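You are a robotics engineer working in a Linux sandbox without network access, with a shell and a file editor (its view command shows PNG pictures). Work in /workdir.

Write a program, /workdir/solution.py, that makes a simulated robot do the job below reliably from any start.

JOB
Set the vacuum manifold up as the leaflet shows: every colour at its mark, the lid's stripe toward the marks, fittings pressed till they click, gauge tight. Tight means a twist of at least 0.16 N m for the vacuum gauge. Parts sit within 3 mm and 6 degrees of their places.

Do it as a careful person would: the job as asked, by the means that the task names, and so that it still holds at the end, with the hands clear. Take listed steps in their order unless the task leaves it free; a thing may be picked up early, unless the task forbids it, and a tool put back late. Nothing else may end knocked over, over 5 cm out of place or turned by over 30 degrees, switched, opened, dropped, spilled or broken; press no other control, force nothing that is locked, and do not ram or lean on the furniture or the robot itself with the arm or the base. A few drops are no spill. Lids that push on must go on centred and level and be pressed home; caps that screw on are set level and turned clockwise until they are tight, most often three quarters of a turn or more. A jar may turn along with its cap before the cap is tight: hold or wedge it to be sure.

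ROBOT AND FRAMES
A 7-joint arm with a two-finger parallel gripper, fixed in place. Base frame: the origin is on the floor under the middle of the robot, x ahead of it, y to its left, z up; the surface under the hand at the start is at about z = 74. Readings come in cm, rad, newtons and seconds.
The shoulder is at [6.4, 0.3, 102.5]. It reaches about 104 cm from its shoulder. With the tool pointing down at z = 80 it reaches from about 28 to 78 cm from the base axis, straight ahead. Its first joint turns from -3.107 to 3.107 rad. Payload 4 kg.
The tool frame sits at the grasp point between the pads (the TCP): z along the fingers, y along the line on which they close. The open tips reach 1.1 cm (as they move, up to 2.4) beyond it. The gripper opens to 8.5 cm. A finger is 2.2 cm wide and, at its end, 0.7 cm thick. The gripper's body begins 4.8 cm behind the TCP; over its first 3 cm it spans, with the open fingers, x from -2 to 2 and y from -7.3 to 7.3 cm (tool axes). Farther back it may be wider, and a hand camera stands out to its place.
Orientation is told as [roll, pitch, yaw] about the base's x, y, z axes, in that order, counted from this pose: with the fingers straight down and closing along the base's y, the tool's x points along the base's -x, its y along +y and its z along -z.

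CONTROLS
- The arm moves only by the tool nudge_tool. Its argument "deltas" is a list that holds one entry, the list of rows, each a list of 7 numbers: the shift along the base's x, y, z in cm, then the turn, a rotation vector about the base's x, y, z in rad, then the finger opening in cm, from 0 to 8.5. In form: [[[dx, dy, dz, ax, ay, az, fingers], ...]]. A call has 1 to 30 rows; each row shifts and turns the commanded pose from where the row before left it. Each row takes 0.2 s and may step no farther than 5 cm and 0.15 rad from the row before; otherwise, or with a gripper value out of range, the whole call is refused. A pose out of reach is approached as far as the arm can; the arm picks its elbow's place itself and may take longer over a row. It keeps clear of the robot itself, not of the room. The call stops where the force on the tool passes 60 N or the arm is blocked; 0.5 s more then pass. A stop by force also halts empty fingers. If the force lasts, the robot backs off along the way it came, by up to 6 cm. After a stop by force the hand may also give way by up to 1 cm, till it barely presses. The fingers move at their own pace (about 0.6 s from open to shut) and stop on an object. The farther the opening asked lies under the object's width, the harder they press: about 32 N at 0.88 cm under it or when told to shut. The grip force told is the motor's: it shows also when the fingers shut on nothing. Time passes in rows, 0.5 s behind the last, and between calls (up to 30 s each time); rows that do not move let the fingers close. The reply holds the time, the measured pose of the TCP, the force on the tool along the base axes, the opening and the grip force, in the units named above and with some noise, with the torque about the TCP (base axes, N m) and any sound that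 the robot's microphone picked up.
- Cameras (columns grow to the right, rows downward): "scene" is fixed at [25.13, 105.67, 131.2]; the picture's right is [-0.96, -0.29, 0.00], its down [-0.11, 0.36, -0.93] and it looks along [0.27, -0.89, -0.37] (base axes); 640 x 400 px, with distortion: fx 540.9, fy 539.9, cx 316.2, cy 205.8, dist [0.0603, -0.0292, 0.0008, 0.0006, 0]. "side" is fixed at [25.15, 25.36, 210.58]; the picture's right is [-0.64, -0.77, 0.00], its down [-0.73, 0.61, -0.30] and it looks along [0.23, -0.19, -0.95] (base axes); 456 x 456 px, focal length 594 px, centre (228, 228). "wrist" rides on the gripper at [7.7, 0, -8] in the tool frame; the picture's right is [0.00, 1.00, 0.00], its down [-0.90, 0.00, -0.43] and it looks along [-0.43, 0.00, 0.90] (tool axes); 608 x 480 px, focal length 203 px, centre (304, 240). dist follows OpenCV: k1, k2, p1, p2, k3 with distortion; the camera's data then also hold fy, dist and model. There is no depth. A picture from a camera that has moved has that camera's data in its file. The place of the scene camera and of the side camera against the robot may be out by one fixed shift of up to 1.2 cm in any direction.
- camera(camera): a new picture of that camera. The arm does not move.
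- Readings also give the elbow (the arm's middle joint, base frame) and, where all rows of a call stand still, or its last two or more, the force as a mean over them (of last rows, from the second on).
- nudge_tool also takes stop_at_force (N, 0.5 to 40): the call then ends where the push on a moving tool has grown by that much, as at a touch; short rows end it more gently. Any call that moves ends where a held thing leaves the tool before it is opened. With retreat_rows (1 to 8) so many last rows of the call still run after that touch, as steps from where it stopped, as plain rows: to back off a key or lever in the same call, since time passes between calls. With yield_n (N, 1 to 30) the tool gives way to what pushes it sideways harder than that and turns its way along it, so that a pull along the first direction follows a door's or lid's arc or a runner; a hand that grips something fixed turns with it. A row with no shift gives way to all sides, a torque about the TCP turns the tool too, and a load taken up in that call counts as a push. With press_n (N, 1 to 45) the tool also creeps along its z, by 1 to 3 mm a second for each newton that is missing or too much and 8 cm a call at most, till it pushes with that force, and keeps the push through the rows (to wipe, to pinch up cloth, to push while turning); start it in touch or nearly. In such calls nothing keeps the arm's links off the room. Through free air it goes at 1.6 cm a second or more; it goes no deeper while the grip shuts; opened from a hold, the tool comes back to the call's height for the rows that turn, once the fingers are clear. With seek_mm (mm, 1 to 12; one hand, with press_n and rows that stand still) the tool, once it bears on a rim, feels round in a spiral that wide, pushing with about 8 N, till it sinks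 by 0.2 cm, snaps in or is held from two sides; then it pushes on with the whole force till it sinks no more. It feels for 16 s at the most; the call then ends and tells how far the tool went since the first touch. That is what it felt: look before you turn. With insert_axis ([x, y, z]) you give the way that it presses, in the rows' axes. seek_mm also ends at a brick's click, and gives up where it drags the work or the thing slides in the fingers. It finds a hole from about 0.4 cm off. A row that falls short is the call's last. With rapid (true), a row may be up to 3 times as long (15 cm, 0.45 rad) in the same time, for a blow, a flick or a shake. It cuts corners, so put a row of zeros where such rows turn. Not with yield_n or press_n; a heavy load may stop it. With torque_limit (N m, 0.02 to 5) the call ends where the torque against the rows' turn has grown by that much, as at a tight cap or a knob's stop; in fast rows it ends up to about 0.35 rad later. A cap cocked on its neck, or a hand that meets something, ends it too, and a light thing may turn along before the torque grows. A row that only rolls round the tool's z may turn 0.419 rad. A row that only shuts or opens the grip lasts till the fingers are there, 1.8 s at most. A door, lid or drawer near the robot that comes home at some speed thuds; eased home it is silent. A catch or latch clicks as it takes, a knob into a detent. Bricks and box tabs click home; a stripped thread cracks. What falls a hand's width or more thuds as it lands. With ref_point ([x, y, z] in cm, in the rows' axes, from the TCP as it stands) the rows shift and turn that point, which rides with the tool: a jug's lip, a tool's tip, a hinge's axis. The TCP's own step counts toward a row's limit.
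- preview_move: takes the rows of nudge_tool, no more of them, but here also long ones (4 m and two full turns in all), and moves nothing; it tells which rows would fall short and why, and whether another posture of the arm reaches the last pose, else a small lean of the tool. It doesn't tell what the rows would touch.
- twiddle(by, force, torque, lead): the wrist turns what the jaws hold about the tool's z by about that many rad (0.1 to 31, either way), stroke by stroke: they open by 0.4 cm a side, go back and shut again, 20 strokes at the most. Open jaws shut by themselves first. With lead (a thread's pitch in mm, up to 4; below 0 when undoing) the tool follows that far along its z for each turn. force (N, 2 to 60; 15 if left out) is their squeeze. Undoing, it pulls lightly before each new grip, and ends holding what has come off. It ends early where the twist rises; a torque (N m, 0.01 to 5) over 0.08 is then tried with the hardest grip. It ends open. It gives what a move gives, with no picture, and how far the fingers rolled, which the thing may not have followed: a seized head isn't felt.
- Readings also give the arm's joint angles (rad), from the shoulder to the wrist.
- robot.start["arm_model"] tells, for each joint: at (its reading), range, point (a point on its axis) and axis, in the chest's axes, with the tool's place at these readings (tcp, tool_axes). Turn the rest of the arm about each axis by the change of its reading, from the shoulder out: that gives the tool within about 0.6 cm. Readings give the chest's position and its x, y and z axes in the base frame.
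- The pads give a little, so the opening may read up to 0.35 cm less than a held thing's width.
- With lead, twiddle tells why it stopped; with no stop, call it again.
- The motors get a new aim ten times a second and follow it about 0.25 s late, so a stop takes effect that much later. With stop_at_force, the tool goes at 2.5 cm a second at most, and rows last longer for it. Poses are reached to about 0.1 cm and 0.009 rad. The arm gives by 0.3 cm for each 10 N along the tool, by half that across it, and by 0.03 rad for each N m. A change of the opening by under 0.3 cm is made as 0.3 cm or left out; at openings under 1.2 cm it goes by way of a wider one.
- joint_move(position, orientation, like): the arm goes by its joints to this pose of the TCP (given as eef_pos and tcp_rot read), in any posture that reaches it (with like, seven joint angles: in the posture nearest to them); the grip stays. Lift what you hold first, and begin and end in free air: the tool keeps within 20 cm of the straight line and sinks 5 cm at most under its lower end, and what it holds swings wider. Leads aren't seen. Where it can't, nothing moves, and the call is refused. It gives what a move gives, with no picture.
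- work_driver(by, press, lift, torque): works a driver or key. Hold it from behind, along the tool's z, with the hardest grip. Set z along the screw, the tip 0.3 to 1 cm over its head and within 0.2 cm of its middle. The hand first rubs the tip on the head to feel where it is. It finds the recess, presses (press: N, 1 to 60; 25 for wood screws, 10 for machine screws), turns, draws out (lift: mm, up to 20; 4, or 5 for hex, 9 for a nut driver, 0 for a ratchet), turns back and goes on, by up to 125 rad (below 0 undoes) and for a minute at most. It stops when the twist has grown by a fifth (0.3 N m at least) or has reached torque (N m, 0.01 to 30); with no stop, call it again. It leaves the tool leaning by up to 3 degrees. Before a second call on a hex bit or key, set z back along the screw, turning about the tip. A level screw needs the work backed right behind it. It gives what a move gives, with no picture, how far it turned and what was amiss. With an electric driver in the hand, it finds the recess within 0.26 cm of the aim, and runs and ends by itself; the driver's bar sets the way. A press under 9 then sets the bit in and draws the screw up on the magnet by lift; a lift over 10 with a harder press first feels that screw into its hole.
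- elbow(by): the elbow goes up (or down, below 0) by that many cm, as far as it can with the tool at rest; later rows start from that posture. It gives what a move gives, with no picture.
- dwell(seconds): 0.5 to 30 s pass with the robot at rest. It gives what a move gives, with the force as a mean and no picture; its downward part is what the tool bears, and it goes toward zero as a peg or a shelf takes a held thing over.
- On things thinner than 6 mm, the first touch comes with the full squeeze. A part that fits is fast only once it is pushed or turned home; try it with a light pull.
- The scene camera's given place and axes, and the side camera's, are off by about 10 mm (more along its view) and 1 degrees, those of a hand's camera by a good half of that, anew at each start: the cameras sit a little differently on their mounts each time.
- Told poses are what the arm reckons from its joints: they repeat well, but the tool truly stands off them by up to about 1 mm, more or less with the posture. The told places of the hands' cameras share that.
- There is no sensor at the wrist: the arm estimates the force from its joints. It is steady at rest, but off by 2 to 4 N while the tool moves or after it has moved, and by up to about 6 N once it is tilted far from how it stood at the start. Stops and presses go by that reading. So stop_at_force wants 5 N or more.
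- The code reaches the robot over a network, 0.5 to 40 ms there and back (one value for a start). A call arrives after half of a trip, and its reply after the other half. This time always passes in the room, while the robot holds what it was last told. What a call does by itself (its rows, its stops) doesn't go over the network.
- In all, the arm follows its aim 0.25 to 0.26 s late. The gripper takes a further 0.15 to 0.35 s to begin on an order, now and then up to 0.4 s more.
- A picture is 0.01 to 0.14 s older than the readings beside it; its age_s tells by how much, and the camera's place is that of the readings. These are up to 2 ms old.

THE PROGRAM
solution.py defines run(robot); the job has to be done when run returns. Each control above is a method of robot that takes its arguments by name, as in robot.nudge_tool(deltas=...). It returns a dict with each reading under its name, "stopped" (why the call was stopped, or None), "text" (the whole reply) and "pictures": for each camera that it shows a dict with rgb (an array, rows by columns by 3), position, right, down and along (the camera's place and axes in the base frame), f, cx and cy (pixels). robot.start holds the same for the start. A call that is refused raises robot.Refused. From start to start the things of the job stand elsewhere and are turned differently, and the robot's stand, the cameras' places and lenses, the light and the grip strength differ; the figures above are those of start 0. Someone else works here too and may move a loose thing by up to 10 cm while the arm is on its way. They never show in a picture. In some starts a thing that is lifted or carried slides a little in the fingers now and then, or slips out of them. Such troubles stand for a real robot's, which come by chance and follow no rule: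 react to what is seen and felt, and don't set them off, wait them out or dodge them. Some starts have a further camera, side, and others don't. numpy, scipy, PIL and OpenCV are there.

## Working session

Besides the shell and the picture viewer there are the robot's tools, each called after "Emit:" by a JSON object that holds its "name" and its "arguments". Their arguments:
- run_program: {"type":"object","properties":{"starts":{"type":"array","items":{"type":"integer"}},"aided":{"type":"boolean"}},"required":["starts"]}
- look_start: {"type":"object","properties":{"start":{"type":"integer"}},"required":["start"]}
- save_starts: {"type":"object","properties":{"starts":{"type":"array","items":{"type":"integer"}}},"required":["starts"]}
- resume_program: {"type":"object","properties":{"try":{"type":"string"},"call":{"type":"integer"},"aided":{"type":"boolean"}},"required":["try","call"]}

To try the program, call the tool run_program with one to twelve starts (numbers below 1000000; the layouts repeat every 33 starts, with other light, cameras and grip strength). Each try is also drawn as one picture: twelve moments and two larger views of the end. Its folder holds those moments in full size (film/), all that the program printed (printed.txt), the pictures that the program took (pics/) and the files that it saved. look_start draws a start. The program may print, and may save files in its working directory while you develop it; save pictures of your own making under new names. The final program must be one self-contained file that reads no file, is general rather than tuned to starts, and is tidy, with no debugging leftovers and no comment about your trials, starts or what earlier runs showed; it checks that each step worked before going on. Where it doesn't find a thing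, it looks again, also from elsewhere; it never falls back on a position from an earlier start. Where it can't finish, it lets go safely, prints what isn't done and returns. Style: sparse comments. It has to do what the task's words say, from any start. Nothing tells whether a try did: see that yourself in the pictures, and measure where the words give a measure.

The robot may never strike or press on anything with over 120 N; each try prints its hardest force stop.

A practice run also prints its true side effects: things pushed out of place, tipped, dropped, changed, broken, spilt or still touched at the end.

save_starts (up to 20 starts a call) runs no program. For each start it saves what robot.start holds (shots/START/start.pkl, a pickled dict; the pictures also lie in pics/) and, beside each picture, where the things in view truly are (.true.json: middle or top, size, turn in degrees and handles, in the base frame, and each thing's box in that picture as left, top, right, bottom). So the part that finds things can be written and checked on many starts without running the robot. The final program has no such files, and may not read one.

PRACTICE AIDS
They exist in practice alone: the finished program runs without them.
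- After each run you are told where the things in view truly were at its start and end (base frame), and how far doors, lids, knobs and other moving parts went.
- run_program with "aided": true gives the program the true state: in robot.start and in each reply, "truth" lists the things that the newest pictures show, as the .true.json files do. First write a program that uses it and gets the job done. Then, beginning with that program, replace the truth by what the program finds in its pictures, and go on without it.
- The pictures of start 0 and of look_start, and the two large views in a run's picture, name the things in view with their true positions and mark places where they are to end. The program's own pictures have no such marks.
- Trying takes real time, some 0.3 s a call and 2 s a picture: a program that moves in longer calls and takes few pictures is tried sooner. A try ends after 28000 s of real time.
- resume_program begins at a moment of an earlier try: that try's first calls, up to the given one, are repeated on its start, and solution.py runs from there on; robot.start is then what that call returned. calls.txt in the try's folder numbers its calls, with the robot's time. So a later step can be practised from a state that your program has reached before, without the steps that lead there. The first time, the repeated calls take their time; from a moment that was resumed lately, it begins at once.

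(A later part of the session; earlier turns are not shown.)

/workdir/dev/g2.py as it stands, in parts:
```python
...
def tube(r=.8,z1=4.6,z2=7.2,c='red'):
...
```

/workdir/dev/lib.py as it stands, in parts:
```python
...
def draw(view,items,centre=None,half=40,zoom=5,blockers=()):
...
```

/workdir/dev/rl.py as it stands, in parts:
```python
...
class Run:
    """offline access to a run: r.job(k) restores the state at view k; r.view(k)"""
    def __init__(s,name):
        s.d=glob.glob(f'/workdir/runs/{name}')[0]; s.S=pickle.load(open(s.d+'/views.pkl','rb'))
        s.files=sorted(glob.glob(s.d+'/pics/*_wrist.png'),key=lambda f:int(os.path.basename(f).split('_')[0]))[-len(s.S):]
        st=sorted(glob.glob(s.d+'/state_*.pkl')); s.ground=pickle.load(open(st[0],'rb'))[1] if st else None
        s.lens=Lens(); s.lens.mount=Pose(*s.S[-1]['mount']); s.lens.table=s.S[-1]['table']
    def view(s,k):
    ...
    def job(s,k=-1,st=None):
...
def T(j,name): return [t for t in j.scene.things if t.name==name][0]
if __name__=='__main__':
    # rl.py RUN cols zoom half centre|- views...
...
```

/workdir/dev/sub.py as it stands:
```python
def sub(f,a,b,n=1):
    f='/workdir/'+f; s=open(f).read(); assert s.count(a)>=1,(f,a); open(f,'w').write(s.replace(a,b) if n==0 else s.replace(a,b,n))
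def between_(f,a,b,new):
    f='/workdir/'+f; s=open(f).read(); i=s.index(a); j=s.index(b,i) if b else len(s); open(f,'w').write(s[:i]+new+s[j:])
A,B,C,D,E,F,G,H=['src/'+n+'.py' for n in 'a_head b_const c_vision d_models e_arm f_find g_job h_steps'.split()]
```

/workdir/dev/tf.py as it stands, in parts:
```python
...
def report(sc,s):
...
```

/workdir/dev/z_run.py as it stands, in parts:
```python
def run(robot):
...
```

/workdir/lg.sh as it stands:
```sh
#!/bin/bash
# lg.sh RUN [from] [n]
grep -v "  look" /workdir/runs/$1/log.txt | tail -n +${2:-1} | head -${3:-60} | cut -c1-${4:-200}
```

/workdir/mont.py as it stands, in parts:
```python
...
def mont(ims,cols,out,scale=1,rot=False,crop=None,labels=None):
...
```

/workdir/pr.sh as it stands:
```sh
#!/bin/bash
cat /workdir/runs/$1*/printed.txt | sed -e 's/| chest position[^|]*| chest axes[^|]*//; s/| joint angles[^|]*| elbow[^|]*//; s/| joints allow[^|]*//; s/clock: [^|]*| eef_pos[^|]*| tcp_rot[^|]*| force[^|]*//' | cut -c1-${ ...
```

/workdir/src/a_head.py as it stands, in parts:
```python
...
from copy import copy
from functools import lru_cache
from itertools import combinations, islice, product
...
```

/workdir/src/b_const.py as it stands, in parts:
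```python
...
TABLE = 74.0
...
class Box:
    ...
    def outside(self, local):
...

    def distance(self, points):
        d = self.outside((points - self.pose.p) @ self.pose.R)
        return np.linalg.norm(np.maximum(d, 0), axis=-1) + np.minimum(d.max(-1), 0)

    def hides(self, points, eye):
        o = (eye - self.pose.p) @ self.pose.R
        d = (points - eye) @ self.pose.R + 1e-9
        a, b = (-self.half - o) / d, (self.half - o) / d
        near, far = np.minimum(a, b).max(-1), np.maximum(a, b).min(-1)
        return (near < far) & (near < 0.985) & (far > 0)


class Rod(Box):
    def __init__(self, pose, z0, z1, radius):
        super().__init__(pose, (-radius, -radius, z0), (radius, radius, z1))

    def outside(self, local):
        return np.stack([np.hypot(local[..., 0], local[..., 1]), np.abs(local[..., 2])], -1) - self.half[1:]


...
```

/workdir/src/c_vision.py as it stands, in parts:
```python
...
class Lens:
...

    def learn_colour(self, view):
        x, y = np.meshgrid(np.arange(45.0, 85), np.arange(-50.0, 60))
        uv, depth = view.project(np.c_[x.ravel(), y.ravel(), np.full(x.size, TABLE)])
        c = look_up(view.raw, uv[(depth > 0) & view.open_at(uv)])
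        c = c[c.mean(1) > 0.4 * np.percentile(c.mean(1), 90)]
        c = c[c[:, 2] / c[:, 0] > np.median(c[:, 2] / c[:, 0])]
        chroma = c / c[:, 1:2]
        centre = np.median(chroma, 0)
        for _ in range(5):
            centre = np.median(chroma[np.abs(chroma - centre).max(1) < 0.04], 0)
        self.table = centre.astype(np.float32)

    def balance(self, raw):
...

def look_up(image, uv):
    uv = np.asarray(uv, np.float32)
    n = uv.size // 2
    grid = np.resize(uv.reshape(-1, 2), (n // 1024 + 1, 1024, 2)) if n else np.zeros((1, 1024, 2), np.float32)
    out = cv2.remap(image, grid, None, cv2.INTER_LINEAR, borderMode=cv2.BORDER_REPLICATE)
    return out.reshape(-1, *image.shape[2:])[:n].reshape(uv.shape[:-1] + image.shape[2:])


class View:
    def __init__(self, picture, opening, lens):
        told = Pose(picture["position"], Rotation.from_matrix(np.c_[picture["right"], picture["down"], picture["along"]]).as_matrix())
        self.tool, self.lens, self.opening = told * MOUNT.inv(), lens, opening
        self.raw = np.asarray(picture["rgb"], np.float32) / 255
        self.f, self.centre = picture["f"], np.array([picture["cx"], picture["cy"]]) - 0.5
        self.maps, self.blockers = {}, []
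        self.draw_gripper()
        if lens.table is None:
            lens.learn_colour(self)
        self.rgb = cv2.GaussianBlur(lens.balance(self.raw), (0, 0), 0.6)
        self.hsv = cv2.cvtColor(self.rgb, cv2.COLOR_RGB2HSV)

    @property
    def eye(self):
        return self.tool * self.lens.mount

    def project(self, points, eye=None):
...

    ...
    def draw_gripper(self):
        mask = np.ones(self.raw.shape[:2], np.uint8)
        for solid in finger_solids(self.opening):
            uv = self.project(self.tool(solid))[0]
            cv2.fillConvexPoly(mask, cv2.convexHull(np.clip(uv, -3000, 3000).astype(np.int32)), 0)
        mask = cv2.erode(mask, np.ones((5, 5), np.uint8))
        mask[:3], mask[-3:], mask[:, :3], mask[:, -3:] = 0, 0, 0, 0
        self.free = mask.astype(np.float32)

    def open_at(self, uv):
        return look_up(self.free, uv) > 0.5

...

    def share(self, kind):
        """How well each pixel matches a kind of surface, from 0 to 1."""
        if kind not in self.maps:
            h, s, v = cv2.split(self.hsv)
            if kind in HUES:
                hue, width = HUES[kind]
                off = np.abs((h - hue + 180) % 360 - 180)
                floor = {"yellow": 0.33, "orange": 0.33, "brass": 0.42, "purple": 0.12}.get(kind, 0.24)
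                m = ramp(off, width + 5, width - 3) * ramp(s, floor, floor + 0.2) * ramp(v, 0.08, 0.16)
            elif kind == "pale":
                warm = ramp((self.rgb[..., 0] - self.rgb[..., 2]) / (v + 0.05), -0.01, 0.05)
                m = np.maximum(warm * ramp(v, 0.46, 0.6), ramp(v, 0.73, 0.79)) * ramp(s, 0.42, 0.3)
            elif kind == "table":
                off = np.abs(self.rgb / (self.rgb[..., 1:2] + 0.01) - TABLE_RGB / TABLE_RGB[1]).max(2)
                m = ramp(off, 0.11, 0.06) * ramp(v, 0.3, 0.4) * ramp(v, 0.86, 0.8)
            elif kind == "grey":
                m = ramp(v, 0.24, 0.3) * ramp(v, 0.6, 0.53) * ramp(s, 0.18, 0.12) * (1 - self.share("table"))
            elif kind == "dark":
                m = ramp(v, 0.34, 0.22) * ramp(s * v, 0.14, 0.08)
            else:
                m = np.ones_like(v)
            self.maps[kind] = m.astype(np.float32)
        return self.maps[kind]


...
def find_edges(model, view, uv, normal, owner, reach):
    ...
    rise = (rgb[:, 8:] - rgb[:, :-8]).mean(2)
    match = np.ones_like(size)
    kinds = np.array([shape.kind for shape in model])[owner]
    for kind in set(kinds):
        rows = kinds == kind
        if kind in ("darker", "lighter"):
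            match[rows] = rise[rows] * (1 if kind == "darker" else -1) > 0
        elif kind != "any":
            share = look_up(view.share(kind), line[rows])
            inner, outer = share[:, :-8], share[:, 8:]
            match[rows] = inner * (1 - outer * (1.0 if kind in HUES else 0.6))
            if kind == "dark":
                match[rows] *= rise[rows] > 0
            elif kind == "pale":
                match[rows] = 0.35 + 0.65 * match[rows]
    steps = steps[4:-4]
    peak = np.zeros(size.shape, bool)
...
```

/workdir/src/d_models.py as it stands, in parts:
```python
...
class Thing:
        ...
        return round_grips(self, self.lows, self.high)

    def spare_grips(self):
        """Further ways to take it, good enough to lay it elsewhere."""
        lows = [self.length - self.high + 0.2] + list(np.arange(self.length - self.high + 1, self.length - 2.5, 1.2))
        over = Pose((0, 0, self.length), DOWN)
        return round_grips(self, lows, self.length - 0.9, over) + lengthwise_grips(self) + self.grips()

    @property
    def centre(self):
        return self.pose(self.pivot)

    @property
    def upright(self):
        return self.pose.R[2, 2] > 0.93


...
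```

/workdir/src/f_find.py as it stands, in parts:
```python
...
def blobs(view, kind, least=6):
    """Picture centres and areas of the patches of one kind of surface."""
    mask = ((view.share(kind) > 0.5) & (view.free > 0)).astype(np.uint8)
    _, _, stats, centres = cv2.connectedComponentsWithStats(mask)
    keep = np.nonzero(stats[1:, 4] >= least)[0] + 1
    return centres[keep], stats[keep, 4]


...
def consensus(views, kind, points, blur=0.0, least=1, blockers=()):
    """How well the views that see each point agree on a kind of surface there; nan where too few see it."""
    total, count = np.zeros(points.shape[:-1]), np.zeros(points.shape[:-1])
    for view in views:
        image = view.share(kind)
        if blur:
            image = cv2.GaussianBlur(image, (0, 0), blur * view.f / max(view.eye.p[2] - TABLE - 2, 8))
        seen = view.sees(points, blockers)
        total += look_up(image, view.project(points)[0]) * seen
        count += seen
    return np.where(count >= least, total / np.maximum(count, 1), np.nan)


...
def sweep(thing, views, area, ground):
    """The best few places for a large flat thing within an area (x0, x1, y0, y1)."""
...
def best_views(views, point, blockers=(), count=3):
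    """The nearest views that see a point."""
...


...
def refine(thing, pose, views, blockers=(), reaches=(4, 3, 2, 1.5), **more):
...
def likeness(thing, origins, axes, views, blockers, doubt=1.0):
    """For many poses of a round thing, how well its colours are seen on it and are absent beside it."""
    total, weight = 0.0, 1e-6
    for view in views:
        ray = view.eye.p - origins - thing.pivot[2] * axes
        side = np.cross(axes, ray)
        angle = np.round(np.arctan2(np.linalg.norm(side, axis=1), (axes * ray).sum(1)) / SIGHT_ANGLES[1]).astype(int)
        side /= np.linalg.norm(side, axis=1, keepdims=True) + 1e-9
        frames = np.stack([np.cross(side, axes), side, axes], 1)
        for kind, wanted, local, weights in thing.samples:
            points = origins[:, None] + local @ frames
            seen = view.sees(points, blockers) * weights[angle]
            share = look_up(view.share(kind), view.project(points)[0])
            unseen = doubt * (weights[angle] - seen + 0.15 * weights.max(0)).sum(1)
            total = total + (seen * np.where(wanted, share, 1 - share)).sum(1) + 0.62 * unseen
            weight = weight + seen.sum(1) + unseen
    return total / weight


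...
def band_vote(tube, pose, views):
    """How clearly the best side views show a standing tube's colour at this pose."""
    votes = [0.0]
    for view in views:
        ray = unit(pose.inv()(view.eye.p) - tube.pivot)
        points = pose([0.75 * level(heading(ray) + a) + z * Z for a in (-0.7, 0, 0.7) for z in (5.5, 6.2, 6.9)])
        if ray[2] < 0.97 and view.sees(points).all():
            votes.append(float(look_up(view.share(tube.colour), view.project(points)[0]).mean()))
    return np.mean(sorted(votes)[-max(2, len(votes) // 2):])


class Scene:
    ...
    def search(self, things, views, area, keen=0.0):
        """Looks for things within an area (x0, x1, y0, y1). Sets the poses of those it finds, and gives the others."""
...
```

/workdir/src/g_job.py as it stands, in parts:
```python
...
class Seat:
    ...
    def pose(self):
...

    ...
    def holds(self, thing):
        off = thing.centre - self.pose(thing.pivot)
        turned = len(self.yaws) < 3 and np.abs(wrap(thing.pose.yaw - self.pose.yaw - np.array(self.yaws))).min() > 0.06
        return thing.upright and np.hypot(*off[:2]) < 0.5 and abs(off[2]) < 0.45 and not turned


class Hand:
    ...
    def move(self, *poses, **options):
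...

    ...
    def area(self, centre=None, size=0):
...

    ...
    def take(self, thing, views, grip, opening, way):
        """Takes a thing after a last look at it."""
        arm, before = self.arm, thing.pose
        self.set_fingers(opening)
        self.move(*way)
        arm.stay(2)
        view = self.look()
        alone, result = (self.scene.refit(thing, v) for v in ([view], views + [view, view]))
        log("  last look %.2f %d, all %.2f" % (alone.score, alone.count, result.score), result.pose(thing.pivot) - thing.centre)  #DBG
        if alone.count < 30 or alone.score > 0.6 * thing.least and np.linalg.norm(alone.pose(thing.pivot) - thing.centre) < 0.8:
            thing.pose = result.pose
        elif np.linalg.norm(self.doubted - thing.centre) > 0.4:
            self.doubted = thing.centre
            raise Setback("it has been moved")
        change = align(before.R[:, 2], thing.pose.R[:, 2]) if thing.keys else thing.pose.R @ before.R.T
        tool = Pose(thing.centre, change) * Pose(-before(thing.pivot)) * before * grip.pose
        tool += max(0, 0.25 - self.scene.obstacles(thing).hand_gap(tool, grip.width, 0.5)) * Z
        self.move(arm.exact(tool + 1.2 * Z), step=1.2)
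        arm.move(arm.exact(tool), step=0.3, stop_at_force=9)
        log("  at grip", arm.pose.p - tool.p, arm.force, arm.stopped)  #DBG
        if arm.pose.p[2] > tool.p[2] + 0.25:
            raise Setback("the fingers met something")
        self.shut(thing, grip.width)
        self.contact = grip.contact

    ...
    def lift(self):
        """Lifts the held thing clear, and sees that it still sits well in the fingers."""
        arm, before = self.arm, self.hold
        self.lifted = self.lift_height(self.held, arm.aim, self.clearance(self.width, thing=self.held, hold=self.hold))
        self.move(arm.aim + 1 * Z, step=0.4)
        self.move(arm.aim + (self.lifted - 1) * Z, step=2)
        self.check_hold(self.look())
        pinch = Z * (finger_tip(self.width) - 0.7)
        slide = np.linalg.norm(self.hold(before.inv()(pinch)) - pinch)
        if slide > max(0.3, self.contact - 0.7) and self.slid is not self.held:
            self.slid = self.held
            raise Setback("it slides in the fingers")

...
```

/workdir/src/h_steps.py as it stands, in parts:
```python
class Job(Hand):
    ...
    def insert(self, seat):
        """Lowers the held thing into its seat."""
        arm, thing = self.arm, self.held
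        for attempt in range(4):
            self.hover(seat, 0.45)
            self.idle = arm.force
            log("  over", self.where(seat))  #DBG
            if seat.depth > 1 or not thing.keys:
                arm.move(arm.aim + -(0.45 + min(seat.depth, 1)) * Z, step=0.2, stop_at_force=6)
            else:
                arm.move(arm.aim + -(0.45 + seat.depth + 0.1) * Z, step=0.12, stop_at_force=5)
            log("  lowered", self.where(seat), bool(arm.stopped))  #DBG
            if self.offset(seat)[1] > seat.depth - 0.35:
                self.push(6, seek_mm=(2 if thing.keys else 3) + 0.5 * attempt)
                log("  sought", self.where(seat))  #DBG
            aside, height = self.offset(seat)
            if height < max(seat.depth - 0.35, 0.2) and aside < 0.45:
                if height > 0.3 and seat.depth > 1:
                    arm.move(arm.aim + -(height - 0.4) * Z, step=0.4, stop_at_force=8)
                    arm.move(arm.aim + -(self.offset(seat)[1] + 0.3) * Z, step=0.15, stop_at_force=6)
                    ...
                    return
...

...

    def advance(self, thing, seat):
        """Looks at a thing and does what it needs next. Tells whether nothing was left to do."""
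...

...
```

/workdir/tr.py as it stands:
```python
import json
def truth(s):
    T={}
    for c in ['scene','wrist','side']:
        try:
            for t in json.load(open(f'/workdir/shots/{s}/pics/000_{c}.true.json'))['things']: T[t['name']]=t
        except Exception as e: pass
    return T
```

```bash
cd /workdir; free -m; nproc; cat /sys/fs/cgroup/memory.max /sys/fs/cgroup/cpu.max 2>/dev/null; cat /sys/fs/cgroup/memory.events 2>/dev/null | tr '\n' ' '; ls runs/026_start0 runs/026_start8; tail -3 runs/026_start8/printed.txt; tail -2 runs/026_start8/log.txt; for s in 4 5 9; do echo == $s; ./lg.sh 026_start$s 1 400 190 | awk '/gauge attempt 0/{f=1} /MARK gauge/{f=0} f' | grep -v "refit [^g]" | head -24; done
```

```text
               total        used        free      shared  buff/cache   available
Mem:            3984         329        3634          13         243        3655
Swap:              0           0           0
2
runs/026_start0:
log.txt
pics
printed.txt
replies.txt
solution.py
views.pkl

runs/026_start8:
calls.txt
film
film.png
log.txt
pics
printed.txt
replies.txt
solution.py
views.pkl
  33    54   look 14
  35    56   look 15
== 4
  35    56 gauge attempt 0
  39    93   refit gauge 0.76 490 [-0.09  0.03  0.07]
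  39    93   at [ 43.07 -32.36  75.11] [ 0. -0.  1.] yaw -0.0 merit 0.76 seat [61.   -7.71 80.63]
  39    93   grip cost 0.00 open 5.25 lean 0 [0.   0.   4.25] axis [ 0.  0. -1.] tried 1
  43   101   last look 0.00 182, all 0.24 [ 0. -0.  0.]
  43   101   SETBACK it has been moved
  45   103 gauge attempt 1
  54   123   refit gauge 0.00 478 [-0.1  -0.05  0.12]
  54   123   searched ['gauge'] missing ['gauge']
  83   161   tank 0.71 [ 0.05  0.02 -0.01]
 111   219   tank 0.71 [ 0.03 -0.   -0.01]
 115   245   refit gauge 0.69 372 [-0.02  0.09  0.13]
 115   245   at [ 47.01 -34.84  77.38] [-0.36  0.93 -0.03] yaw 21.7 merit 0.69 seat [61.   -7.71 80.63]
 115   245   grip cost 0.75 open 5.25 lean 67 [ 0.27 -0.61  4.17] axis [-0.42  0.   -0.91] tried 1
 119   253   last look 0.19 170, all 0.50 [ 0.03 -0.06 -0.08]
 119   253   SETBACK it has been moved
 121   255 gauge attempt 2
 126   264   refit gauge 0.75 346 [ 0.01 -0.03 -0.11]
 126   264   at [ 47.03 -34.87  77.26] [-0.36  0.93 -0.02] yaw 21.6 merit 0.75 seat [61.   -7.71 80.63]
 126   264   grip cost 0.79 open 5.25 lean 46 [ 0.49 -1.11  3.96] axis [ 0.71  0.   -0.71] tried 1
 130   272   last look 0.28 205, all 0.51 [ 0.03 -0.    0.15]
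 132   274   at grip [ 0.1  -0.    0.14] [2.  0.2 1.2] None
 133   276   shut 4.20 of 4.15 31.7 [2.5 0.  0.8] None
 136   278   hold firm 0.89 165 [ 0.04  0.01  0.04  0.   -0.01  0.    0.  ] slid 0.89 [ 0.04  0.01  0.01  0.   -0.03 -0.    0.  ]
== 5
  33    50 gauge attempt 0
  37    83   refit gauge 0.70 492 [-0.05  0.16 -0.13]
  37    83   at [ 44.63 -42.14  73.99] [ 0. -0.  1.] yaw 0.0 merit 0.70 seat [ 68.38 -16.75  80.59]
  37    83   grip cost 0.00 open 5.25 lean 0 [0.   0.   4.25] axis [ 0.  0. -1.] tried 1
  41    91   last look 0.85 185, all 0.70 [-0.07  0.04 -0.04]
  43    94   at grip [ 0.06  0.04 -0.03] [-0.9 -0.6  2. ] None
  44    96   shut 4.15 of 4.15 35.3 [-1.2 -0.7  2.2] None
  47   104   hold firm 0.63 162 [ 0.    0.02 -0.01  0.    0.01  0.   -0.  ] slid 0.64 [ 0.05  0.03 -0.06 -0.    0.02  0.   -0.  ]
  50   143   hold firm 0.60 162 [ 0.    0.01 -0.02 -0.   -0.    0.   -0.  ] slid 0.61 [ 0.06  0.01 -0.07 -0.    0.01 -0.    0.  ]
  50   143   sight tank 0.54 255 [-0.05 -0.05 -0.08]
  50   143   hover error [-0.33 -0.27 -1.17  0.    0.    0.  ]
  52   144   hold firm 0.55 161 [ 0.   -0.   -0.01  0.   -0.    0.   -0.  ] slid 0.56 [ 0.05  0.   -0.05 -0.    0.01 -0.    0.  ]
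  52   144   sight tank 0.65 238 [ 0.03  0.03 -0.06]
  52   144   hover error [0.09 0.11 0.05 0.   0.   0.  ]
  54   146   over [0.08 0.03 0.97] tilt [-0.1 -0.2] F [-1.3  0.   0.3]
  55   149   lowered [-0.05  0.03 -0.08] tilt [ 0.2 -0.2] F [-1.5 -0.1  1.2] True
  59   152 gauge attempt 1
  64   156   refit gauge 0.66 488 [-0.03 -0.07 -0.07]
  64   156   at [ 68.31 -16.8   80.45] [-0.  0.  1.] yaw -53.2 merit 0.66 seat [ 68.32 -16.78  80.6 ]
  68   163   last look 0.70 184, all 0.66 [-0.01 -0.02 -0.02]
  70   165   at grip [0.06 0.   0.05] [-1.4 -0.1  1.3] None
  71   168   shut 4.15 of 4.15 36.0 [ 0.3 -1.   1.1] None
  72   219   twiddle [ 68.34 -16.81  84.41] None 12.008
  73   279   twiddle [ 68.32 -16.82  84.29] None 12.008
== 9
  35    68 gauge attempt 0
  39   105   refit gauge 0.67 546 [ 0.01 -0.06  0.08]
  39   105   searched ['purple column'] missing ['purple column']
  39   105   at [ 45.55 -34.55  75.58] [ 0. -0.  1.] yaw -0.2 merit 0.67 seat [ 61.46 -13.13  80.63]
  39   105   grip cost 0.00 open 5.25 lean 0 [0.   0.   4.25] axis [ 0.  0. -1.] tried 1
  43   115   last look 0.86 183, all 0.72 [ 0.01 -0.03 -0.02]
  45   117   at grip [0.01 0.01 0.03] [-1.1  0.2  1.6] None
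  46   119   shut 4.20 of 4.15 32.8 [-0.9  0.2  2. ] None
  49   121   hold firm 0.59 164 [ 0.06 -0.07  0.04 -0.    0.01 -0.   -0.  ] slid 0.65 [ 0.12 -0.06 -0.   -0.01  0.02 -0.    0.  ]
  51   124   hold firm 0.61 163 [ 0.01  0.   -0.01 -0.    0.    0.   -0.  ] slid 0.64 [ 0.07  0.01 -0.06 -0.01  0.01 -0.    0.  ]
  51   124   sight tank 0.60 350 [ 0.12  0.04 -0.05]
  51   124   hover error [-0.06  0.1  -1.14  0.   -0.01 -0.  ]
  53   126   over [-0.07  0.05  1.02] tilt [-0.1  0.4] F [-0.8  1.3 -0.7]
  54   127   lowered [-0.09  0.02  0.45] tilt [0.  0.3] F [0.5 0.  2.2] True
  55   132   push 6 {'seek_mm': 2.0} {'stopped': 'stopped in row 2: it sank and bears again, or is held from two sides; the commanded pose is now the measured one', 'the tool went since the 
  55   132   sought [ 0.04 -0.15 -0.13] tilt [-0.1  0.2] F [0.2 0.2 2.1]
  59   136 gauge attempt 1
  68   155   refit gauge 0.63 477 [ 0.1  -0.03  0.06]
  68   155   searched ['purple column'] missing ['purple column']
  68   155   at [ 61.51 -13.15  80.57] [0. 0. 1.] yaw 27.4 merit 0.63 seat [ 61.56 -13.09  80.64]
  72   162   last look 0.67 180, all 0.59 [ 0.01  0.03 -0.03]
  74   165   at grip [-0.04  0.02 -0.02] [-0.5  0.3  2.4] None
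  75   166   shut 4.20 of 4.15 32.5 [-0.8  0.4  1.3] None
  76   216   twiddle [ 61.43 -13.03  84.6 ] None 12.008
```

```bash
cd /workdir; for s in 4 5 9; do echo == $s; ./lg.sh 026_start$s 1 400 170 | awk '/gauge attempt 0/{f=1} /MARK gauge/{f=0} f' | grep -v "refit [^g]" | tail -n +25 | head -22; done; grep -h twiddle runs/026_start[579]/replies.txt | sed 's/| joint angles.*chest axes: [^|]*//; s/| gripper_force[^|]*//; s/{.*}//; s/tcp_rot[^|]*|//' | cut -c1-330
```

```text
== 4
 138   282   hold firm 0.75 166 [ 0.01  0.   -0.    0.    0.   -0.    0.  ] slid 0.76 [ 0.03  0.01 -0.05  0.   -0.02  0.    0.  ]
 138   282   sight tank 0.73 274 [ 0.05 -0.12  0.03]
 138   282   hover error [ 0.27 -0.39 -1.25 -0.    0.   -0.  ]
 140   283   hold firm 0.75 166 [ 0.  0. -0. -0.  0.  0. -0.] slid 0.76 [ 0.02  0.   -0.05 -0.   -0.02  0.   -0.  ]
 140   283   sight tank 0.64 287 [-0.04  0.05 -0.06]
 140   283   hover error [-0.01  0.13  0.04 -0.    0.   -0.  ]
 142   285   over [-0.05 -0.07  0.95] tilt [-0.1  0.1] F [ 0.8 -1.3  0.7]
 143   287   lowered [-0.05 -0.07 -0.07] tilt [-0.1  0. ] F [-1.2  0.8  1.4] False
 147   291 gauge attempt 3
 152   296   refit gauge 0.67 509 [ 0.03 -0.06 -0.05]
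 152   296   at [60.96 -7.78 80.51] [0. 0. 1.] yaw -75.5 merit 0.67 seat [61.   -7.77 80.63]
 156   301   last look 0.70 177, all 0.67 [-0.01  0.01  0.01]
 158   304   at grip [ 0.02 -0.03  0.01] [-0.2  0.7  1.8] None
 159   305   shut 4.17 of 4.15 32.4 [0.4 2.5 1.4] None
 160   355   twiddle [60.95 -7.61 84.78] None 12.008
 161   415   twiddle [61.08 -7.62 84.65] None 12.008
 162   430   twiddle [60.94 -7.66 84.64] the twist at the wrist rose to the torque asked for 0.733
 166   434 gauge attempt 4
 171   438   refit gauge 0.65 466 [ 0.03 -0.04 -0.22]
 171   438   at [61.01 -7.68 80.12] [0. 0. 1.] yaw 171.9 merit 0.65 seat [61.   -7.77 80.63]
 171   438   grip cost 0.00 open 5.25 lean 0 [0.   0.   4.25] axis [ 0.  0. -1.] tried 1
 175   445   last look 0.73 175, all 0.64 [-0.01 -0.04  0.04]
== 5
  74   307   twiddle [ 68.37 -16.8   84.24] the twist at the wrist rose to the torque asked for 3.718
  78   311 gauge attempt 2
  83   315   refit gauge 0.75 489 [-0.13 -0.09  0.03]
  83   315   at [ 68.28 -16.84  80.06] [-0. -0.  1.] yaw -172.9 merit 0.75 seat [ 68.32 -16.78  80.6 ]
  83   315   grip cost 0.00 open 5.25 lean 0 [0.   0.   4.25] axis [ 0.  0. -1.] tried 1
  87   322   last look 0.68 182, all 0.72 [ 0.01 -0.01 -0.01]
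  89   324   at grip [ 0.03 -0.02  0.01] [-0.6  0.3  1.8] None
  90   326   shut 4.21 of 4.15 35.9 [-2.1  3.1  1.5] None
  93   328   hold firm 0.39 163 [ 0.03 -0.01  0.05 -0.    0.01 -0.    0.  ] slid 0.52 [ 0.11  0.02  0.04 -0.01  0.04  0.   -0.  ]
  94   333   SETBACK stopped in row 23: the held thing left the tool; the commanded pose is now the measured one
  96   335 gauge attempt 3
 127   384   tank 0.59 [ 0.15 -0.02  0.  ]
 155   439   tank 0.52 [ 0.13 -0.11 -0.  ]
 159   464   refit gauge 0.00 284 [-0.01  0.06 -0.12]
 159   464   searched ['gauge'] missing ['gauge']
 187   500   tank 0.52 [ 0.15 -0.09  0.  ]
 191   526   refit gauge 0.00 376 [ 0.13 -0.11 -0.28]
 191   526   searched ['gauge'] missing ['gauge']
 219   558   tank 0.49 [ 0.16 -0.04  0.  ]
 247   609   tank 0.57 [ 0.15 -0.11  0.  ]
 251   636   refit gauge 0.14 437 [-0.09  0.08 -0.19]
 251   636   searched ['gauge'] missing ['gauge']
== 9
  77   276   twiddle [ 61.43 -13.04  84.52] None 12.008
  78   290   twiddle [ 61.43 -13.04  84.6 ] the twist at the wrist rose to the torque asked for 0.733
  82   294 gauge attempt 2
  87   298   refit gauge 0.62 482 [ 0.14 -0.08 -0.18]
  87   298   searched ['purple column'] missing ['purple column']
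  87   298   at [ 61.54 -13.13  80.14] [-0.  0.  1.] yaw -84.7 merit 0.62 seat [ 61.56 -13.09  80.64]
  87   298   grip cost 0.00 open 5.25 lean 0 [0.   0.   4.25] axis [ 0.  0. -1.] tried 1
  91   307   last look 0.71 184, all 0.58 [-0.04 -0.01  0.02]
  93   310   at grip [-0.01  0.05 -0.02] [-0.2  0.7  2.4] None
  94   312   shut 4.15 of 4.15 32.7 [-0.9  1.3  1.9] None
  97   314   hold firm 0.26 161 [ 0.05 -0.04  0.06 -0.    0.    0.    0.  ] slid 0.51 [ 0.19 -0.04  0.02 -0.01 -0.07 -0.   -0.  ]
  99   318   hold firm 0.07 168 [ 0.    0.05  0.    0.   -0.    0.   -0.  ] slid 0.59 [-0.55  0.02  1.27 -0.02  0.02 -0.    0.  ]
  99   318   sight tank 0.50 286 [-0.32  0.04 -1.79]
  99   318   hover error [-0.31 -0.02  0.65  0.02  0.02  0.  ]
 101   319   hold firm 0.54 176 [-0.    0.01  0.02 -0.    0.01 -0.   -0.  ] slid 0.59 [-0.06 -0.01  0.08 -0.02  0.02  0.   -0.  ]
 101   319   sight tank 0.44 276 [-0.23  0.   -1.07]
 101   319   hover error [-0.68 -0.14  0.25  0.02  0.01  0.  ]
 103   320   hold firm 0.44 177 [ 0.02  0.01  0.03 -0.    0.01 -0.   -0.  ] slid 0.55 [-0.08 -0.02  0.15 -0.02  0.01 -0.    0.  ]
 103   320   sight tank 0.41 283 [-0.24  0.05 -1.25]
 103   320   hover error [-0.56 -0.08  0.2   0.02  0.    0.  ]
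 104   321   SETBACK stopped in row 2: the held thing left the tool; the commanded pose is now the measured one
 106   323 gauge attempt 3
72 twiddle  0 clock: 218.7 | eef_pos: [68.34, -16.81, 84.41] |  force: [-2.0, 1.3, 0.2] | mean force: [-1.74, 0.84, 0.56] | torque: [-0.14, -0.47, -0.01] | opening: 6.12 | fingers rolled: 12.008 | strokes: 5
73 twiddle  0 clock: 278.7 | eef_pos: [68.32, -16.82, 84.29] |  force: [-0.9, -0.1, 1.4] | mean force: [-1.73, -0.1, 1.52] | torque: [0.19, -0.19, 0.16] | opening: 6.12 | fingers rolled: 12.008 | strokes: 5
74 twiddle  0 clock: 307.1 | eef_pos: [68.37, -16.8, 84.24] |  force: [-1.0, 0.9, -0.1] | mean force: [-1.16, 0.99, -0.15] | torque: [-0.11, -0.19, 0.09] | opening: 6.15 | fingers rolled: 3.718 | strokes: 3 | stopped: the twist at the wrist rose to the torque asked for
78 twiddle  0 clock: 244.6 | eef_pos: [64.94, -12.16, 84.66] |  force: [0.0, 1.0, 1.6] | mean force: [0.5, 0.43, 1.24] | torque: [-0.07, 0.08, -0.09] | opening: 6.11 | fingers rolled: 12.008 | strokes: 5
79 twiddle  0 clock: 305.7 | eef_pos: [65.11, -12.18, 84.64] |  force: [-2.6, -2.7, -0.2] | mean force: [-2.99, -2.14, -0.47] | torque: [0.38, -0.4, -0.01] | opening: 6.11 | fingers rolled: 12.008 | strokes: 5
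80 twiddle  0 clock: 320.6 | eef_pos: [65.05, -12.17, 84.63] |  force: [-0.3, -0.4, 1.2] | mean force: [-0.36, -0.37, 1.23] | torque: [0.07, -0.04, 0.08] | opening: 6.17 | fingers rolled: 0.733 | strokes: 2 | stopped: the twist at the wrist rose to the torque asked for
76 twiddle  0 clock: 216.5 | eef_pos: [61.43, -13.03, 84.6] |  force: [-0.9, 0.1, 0.8] | mean force: [-1.04, 0.55, 0.89] | torque: [0.05, -0.15, -0.14] | opening: 6.15 | fingers rolled: 12.008 | strokes: 5
77 twiddle  0 clock: 276.0 | eef_pos: [61.43, -13.04, 84.52] |  force: [-0.1, 0.1, -0.7] | mean force: [0.55, 0.01, -0.56] | torque: [0.06, -0.08, -0.2] | opening: 6.15 | fingers rolled: 12.008 | strokes: 5
78 twiddle  0 clock: 290.3 | eef_pos: [61.43, -13.04, 84.6] |  force: [-0.6, 0.3, 1.4] | mean force: [-0.67, 0.36, 1.36] | torque: [0.09, -0.19, -0.12] | opening: 6.25 | fingers rolled: 0.733 | strokes: 2 | stopped: the twist at the wrist rose to the torque asked for
```

```bash
cd /workdir; for s in 4 5 7 9; do echo == $s; ./lg.sh 026_start$s 1 900 170 | awk '/rack attempt 0/{f=1} f' | grep "attempt\|lowered\|sought\|SETB\|  at \[.*merit 0.[0-4]\|tank 0\.[0-9]* \[[^]]*\]$" | grep -v sight | cut -c12- | sed -E 's/tilt.*\] (True|False)/\1/; s/tilt.*//; s/ attempt /#/; s/ +/ /g; s/ tube//' | tr '\n' ';' | cut -c1-1100; echo; done; grep -B8 "fingers met" runs/026_start5/log.txt | cut -c1-170
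```

```text
== 4
rack#0; lowered [0. 0.02 8.79] True; sought [ 0.1 -0.29 0.8 ] ;rack#1;red#0; lowered [ 0. -0.01 1.15] False;red#1;yellow#0; lowered [0.03 0.05 1.21] False;yellow#1;green#0; lowered [ 0.11 -0. 1.23] False;green#1;blue#0; lowered [ 0.01 -0.09 1.25] False;blue#1;purple#0; lowered [-0.05 0.02 1.27] False;purple#1;lid#0; tank 0.85 [0. 0.05 0. ]; lowered [ 0.02 -0.03 0.02] False;lid#1;

== 5
rack#0; SETBACK the fingers met something;rack#1;rack#2; lowered [-0.01 0.05 7.85] False;rack#3;red#0; lowered [-0. 0.01 1.27] False;red#1;yellow#0; lowered [ 0.06 -0.07 1.22] False;yellow#1;green#0; at [66.58 25.64 75.23] [ 0. -0. 1.] yaw 0.2 merit 0.48 seat [62. -0.39 75.7 ]; lowered [ 0.08 -0.05 1.21] False;green#1;blue#0; lowered [ 0.01 -0. 1.28] False;blue#1;purple#0; lowered [-0.06 0.05 1.2 ] False;purple#1;lid#0; tank 0.83 [0. 0.11 0. ]; lowered [-0.09 0.09 0.29] True; sought [-0.27 -0.11 -0.11] ;lid#1;

== 7
rack#0; lowered [ 0.01 -0.05 7.9 ] False;rack#1;red#0; lowered [ 0.05 -0.04 1.18] False;red#1;yellow#0; lowered [-0.04 -0.02 1.17] False;yellow#1;green#0; lowered [-0.04 0.05 1.32] False;green#1;blue#0; lowered [0.03 0.03 1.26] False;blue#1;purple#0; lowered [ 0.02 -0.03 1.28] False;purple#1;lid#0; tank 0.78 [-0.1 -0.11 0. ]; lowered [-0.04 0.06 0.5 ] True; sought [ 0.01 -0.05 -0.01] ;lid#1;

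== 9
rack#0; lowered [0.04 0.13 8.81] True; sought [-0.08 -0.25 0.79] ;rack#1; at [61.55 2.64 75.38] [0.01 0. 1. ] yaw -95.7 merit 0.47 seat [61.69 2.79 75.39];red#0; lowered [-0.05 0.02 1.26] False;red#1;yellow#0; lowered [0.04 0.07 1.27] False;yellow#1;green#0; lowered [-0.03 -0.06 1.29] False;green#1;blue#0; lowered [-0.09 0.1 1.26] False;blue#1;purple#0; lowered [ 0.01 -0.01 1.22] False;purple#1;lid#0; tank 0.84 [-0.02 -0.01 0. ]; lowered [-0.04 0.07 0.57] True; sought [ 0.02 -0.26 -0.06] ;lid#1;

 654  1377   look 301
 654  1377   refit lid tray 0.62 202 [-0.06 -0.06  0.  ]
 654  1377   refit rack 0.64 937 [ 0.04 -0.05  0.03]
 654  1377   at [ 76.89 -37.47  74.74] [ 0.08 -0.    1.  ] yaw -35.2 merit 0.64 seat [62.42 -1.91 75.35]
 654  1377   grip cost 0.82 open 5.60 lean 17 [-3.52  0.    2.9 ] axis [-0.36  0.   -0.93] tried 1
 658  1387   look 302
 658  1387   last look 0.62 413, all 0.58 [ 0.01  0.01 -0.  ]
 660  1390   at grip [0.25 0.02 1.94] [-0.7  2.2 10.7] stopped in row 6: the force on the tool changed by as much as was asked; the commanded pose now lies on the row's l
 660  1390   SETBACK the fingers met something
```

```bash
cd /workdir/dev; cat > /tmp/e9.py <<'E'
from sub import *
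between_(C,"    def learn_colour(","        c = c[c.mean(1) > 0.4",'''    def learn_colour(self, view, raw):
        x, y = np.meshgrid(np.arange(45.0, 85), np.arange(-50.0, 60))
        uv, depth = view.project(np.c_[x.ravel(), y.ravel(), np.full(x.size, TABLE)])
        c = look_up(raw, uv[(depth > 0) & view.open_at(uv)])
''')
between_(C,"def look_up(","class View:",'''def look_up(image, uv):
    grid = np.asarray(uv, np.float32).reshape(-1, 2)
    n = len(grid)
    grid = grid[None] if 0 < n < 30000 else np.concatenate([grid, np.zeros((1024 - n % 1024, 2), np.float32)]).reshape(-1, 1024, 2)
    out = cv2.remap(image, grid, None, cv2.INTER_LINEAR, borderMode=cv2.BORDER_REPLICATE)
    return out.reshape(-1, *image.shape[2:])[:n].reshape(np.shape(uv)[:-1] + image.shape[2:])


''')
between_(C,"        self.raw = np.asarray(","    @property\n    def eye",'''        self.f, self.centre = picture["f"], np.array([picture["cx"], picture["cy"]]) - 0.5
        self.rgb, self.maps, self.placed = np.asarray(picture["rgb"], np.float32) / 255, {}, (None, None, None)
        self.draw_gripper()
        if lens.table is None:
            lens.learn_colour(self, self.rgb)
        self.rgb = cv2.GaussianBlur(lens.balance(self.rgb), (0, 0), 0.6)

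''')
sub(C,'''        return self.tool * self.lens.mount
''','''        if self.placed[:2] != (self.tool, self.lens.mount):
            self.placed = self.tool, self.lens.mount, self.tool * self.lens.mount
        return self.placed[2]
''')
sub(C,"mask = np.ones(self.raw.shape[:2], np.uint8)","mask = np.ones(self.rgb.shape[:2], np.uint8)")
sub(C,"self.free = mask.astype(np.float32)","self.free = mask")
sub(C,"return look_up(self.free, uv) > 0.5","return look_up(self.free, uv) > 0")
sub(C,'''    def share(self, kind):
        """How well each pixel matches a kind of surface, from 0 to 1."""
        if kind not in self.maps:
            h, s, v = cv2.split(self.hsv)''','''    def match(self, kind, uv):
        return look_up(self.share(kind), uv) * np.float32(1 / 255)

    def share(self, kind):
        """How well each pixel matches a kind of surface, from 0 to 255."""
        if kind not in self.maps:
            h, s, v = cv2.split(cv2.cvtColor(self.rgb, cv2.COLOR_RGB2HSV))''')
sub(C,'(1 - self.share("table"))','(1 - self.share("table") / 255)')
sub(C,"self.maps[kind] = m.astype(np.float32)","self.maps[kind] = (m * 255).astype(np.uint8)")
sub(C,"share = look_up(view.share(kind), line[rows])","share = view.match(kind, line[rows])")
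sub(F,"(view.share(kind) > 0.5)","(view.share(kind) > 127)")
sub(F,"total += look_up(image, view.project(points)[0]) * seen","total += look_up(image, view.project(points)[0]) * seen / 255")
sub(F,"share = look_up(view.share(kind), view.project(points)[0])","share = view.match(kind, view.project(points)[0])")
sub(F,"look_up(view.share(tube.colour), view.project(points)[0])","view.match(tube.colour, view.project(points)[0])")
sub(H,"xx" if 0 else "    def advance(","    def advance(")
sub(G,"and abs(off[2]) < 0.45 and not turned","and -0.9 < off[2] < 0.45 and not turned")
sub(G,"alone.score > 0.6 * thing.least and","alone.score > (0.1 if thing.keys else 0.6 * thing.least) and")
sub(G,'''        self.move(arm.aim + 1 * Z, step=0.4)
''','''        self.idle = arm.force
        self.move(arm.aim + 1 * Z, step=0.4, stop_at_force=9)
''')
E
python3 - < /tmp/e9.py; cat > sv.py <<'E'
from rl import *
from tf import report
import time,resource,lib
def survey(run,extra=()):
    r=Run(run); n=[k for k,d in enumerate(r.S) if d['calls']<=min(int(f.split('_')[-1][:-4]) for f in glob.glob(r.d+'/state_*.pkl'))]
    vs=[r.view(k) for k in n]; j=r.job(n[-1]); sc=j.scene
    for t in sc.things[1:]: t.pose=None
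    t0=time.time(); sc.search(sc.things[1:],vs,j.area(),keen=0.08)
    print(run,'%.0fs'%(time.time()-t0),report(sc,int(run.split('start')[1])),resource.getrusage(0).ru_maxrss//1024,'MB')
    return r,j,vs
if __name__=='__main__':
    for a in sys.argv[1:]: survey(a)
E
python3 - <<'E' 2>&1 | cut -c1-150 | grep -v "^$" | head -40
import cProfile,pstats
from sv import *
cProfile.run("survey('026_start9')","/tmp/p"); pstats.Stats('/tmp/p').sort_stats('cumtime').print_stats(24)
E
```

```text
026_start9 21s lidTra NONE | redCol 0.63 e0.48! | purCol NONE 315 MB
Fri Dec 25 06:43:31 2026    /tmp/p
         4916812 function calls (4916774 primitive calls) in 21.401 seconds
   Ordered by: cumulative time
   List reduced from 462 to 24 due to restriction <24>
   ncalls  tottime  percall  cumtime  percall filename:lineno(function)
        1    0.000    0.000   21.401   21.401 {built-in method builtins.exec}
        1    0.002    0.002   21.401   21.401 <string>:1(<module>)
        1    0.001    0.001   21.399   21.399 /workdir/dev/sv.py:4(survey)
        1    0.003    0.003   21.040   21.040 /workdir/src/f_find.py:281(search)
       48    0.003    0.000    7.740    0.161 /workdir/src/f_find.py:220(fit_at)
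     9550    0.135    0.000    6.810    0.001 /workdir/src/c_vision.py:90(sees)
      533    0.005    0.000    6.137    0.012 /workdir/src/f_find.py:150(refine)
      550    0.234    0.000    5.957    0.011 /workdir/src/c_vision.py:227(fit)
       89    0.086    0.001    5.940    0.067 /workdir/src/f_find.py:58(consensus)
        7    0.033    0.005    5.475    0.782 /workdir/src/f_find.py:120(seeds)
    51893    1.435    0.000    4.962    0.000 /workdir/src/b_const.py:75(hides)
        5    0.062    0.012    4.834    0.967 /workdir/src/f_find.py:85(sweep)
      523    0.005    0.000    4.756    0.009 /workdir/src/c_vision.py:264(fit_free)
   371512    4.639    0.000    4.639    0.000 {method 'reduce' of 'numpy.ufunc' objects}
     4246    1.555    0.000    3.584    0.001 /workdir/src/c_vision.py:137(outline)
     1440    3.434    0.002    3.434    0.002 {filter2D}
    65728    3.038    0.000    3.054    0.000 /workdir/src/c_vision.py:65(project)
      328    0.214    0.001    3.012    0.009 /workdir/src/f_find.py:178(likeness)
       48    0.055    0.001    2.950    0.061 /workdir/src/f_find.py:197(guess_at)
   128209    0.045    0.000    2.336    0.000 {method 'max' of 'numpy.ndarray' objects}
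    73315    0.027    0.000    1.802    0.000 {method 'min' of 'numpy.ndarray' objects}
     1143    0.001    0.000    1.486    0.001 {built-in method builtins.max}
```

```bash
cd /workdir/dev; cat > /tmp/e10.py <<'E'
from sub import *
between_(B,"    def distance(self, points):","class Rod",'''    def distance(self, points):
        d = self.outside((points - self.pose.p) @ self.pose.R)
        return np.sqrt(np.maximum(d, 0) ** 2 @ np.ones(d.shape[-1])) + np.minimum(reduce(np.maximum, d.T).T, 0)

    def hides(self, points, eye):
        o = (eye - self.pose.p) @ self.pose.R
        d = (points - eye) @ self.pose.R + 1e-9
        a, b = (-self.half - o) / d, (self.half - o) / d
        near, far = reduce(np.maximum, np.minimum(a, b).T).T, reduce(np.minimum, np.maximum(a, b).T).T
        return (near < far) & (near < 0.985) & (far > 0)


''')
sub(A,"from functools import lru_cache","from functools import lru_cache, reduce")
E
python3 - < /tmp/e10.py; python3 - <<'E'
from sv import *
lib.VERBOSE=1
r,j,vs=survey('026_start9'); sc=j.scene
t=sc.lid_tray; ps=sweep(t,vs,j.area(),sc.ground)
for p in ps:
    f=refine(t,p,best_views(vs,p.p,count=4),reaches=(8,6,4,3,2)); print(p.p,np.degrees(p.yaw).round(),f.pose.p,np.degrees(f.pose.yaw).round(),f.score,f.count)
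it=[(o.model,o.pose) for o in sc.things if o.model and o.pose]
mont([draw(vs[k],it+[(t.model,ps[0])],None,(304,240),1) for k in (8,9,-3,-4)],2,'../v/a.png')
E
```

```text
FITS pale [[([46, -34, 78], 0.5, np.float64(0.95), np.float64(0.71))]]
FITS red [[([43, 40, 76], 0.52, np.float64(0.86), np.float64(0.63))], [([43, 41, 76], 0.35, np.float64(0.77), np.float64(0.42)), ([43, 31, 76], 0.63, np.float64(0.86), np.float64(0.69))]]
FITS yellow [[([51, 33, 76], 0.56, np.float64(0.83), np.float64(0.6)), ([51, 33, 77], 0.31, np.float64(0.81), np.float64(0.44)), ([51, 33, 76], 0.47, np.float64(0.88), np.float64(0.62))], [([39, 21, 75], 0.51, np.float64(0.85), np.float64(0.6)), ([51, 33, 76], 0.32, np.float64(0.77), np.float64(0.4))]]
FITS green [[([58, 32, 76], 0.42, np.float64(0.82), np.float64(0.51))], [([49, 24, 76], 0.59, np.float64(0.86), np.float64(0.66)), ([58, 33, 76], 0.33, np.float64(0.9), np.float64(0.53)), ([58, 33, 76], 0.3, np.float64(0.9), np.float64(0.51))]]
FITS blue [[([63, 43, 76], 0.48, np.float64(0.89), np.float64(0.62)), ([63, 43, 76], 0.29, np.float64(0.82), np.float64(0.43))], [([47, 44, 75], 0.63, np.float64(0.87), np.float64(0.69))]]
FITS purple [[], [([41, 41, 76], 0.58, np.float64(0.87), np.float64(0.67))]]
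FITS dark [[([38, -21, 74], 0.47, np.float64(0.83), np.float64(0.56)), ([38, -20, 75], 0.43, np.float64(0.83), np.float64(0.53))]]
026_start9 17s lidTra NONE | redCol 0.63 e0.48! | purCol NONE 314 MB
[ 47.2  -31.65  74.  ] -180.0 [ 47.25 -31.59  74.  ] 180.0 0.18236845907722277 890
[52.7  31.85 74.  ] 0.0 [53.14 31.44 74.  ] -0.0 0.19983623247070267 957
[ 63.7  -32.15  74.  ] -5.0 [ 63.4  -31.62  74.  ] -0.0 0.15444762677315618 856
[ 46.7  -31.65  74.  ] 175.0 [ 47.13 -31.58  74.  ] 180.0 0.18578272613240515 891
[54.7  31.85 74.  ] 5.0 [54.68 31.99 74.  ] 4.0 0.152991511994226 1000
[ 63.2  -32.65  74.  ] -10.0 [ 63.03 -32.04  74.  ] -3.0 0.1704952349370447 852
```

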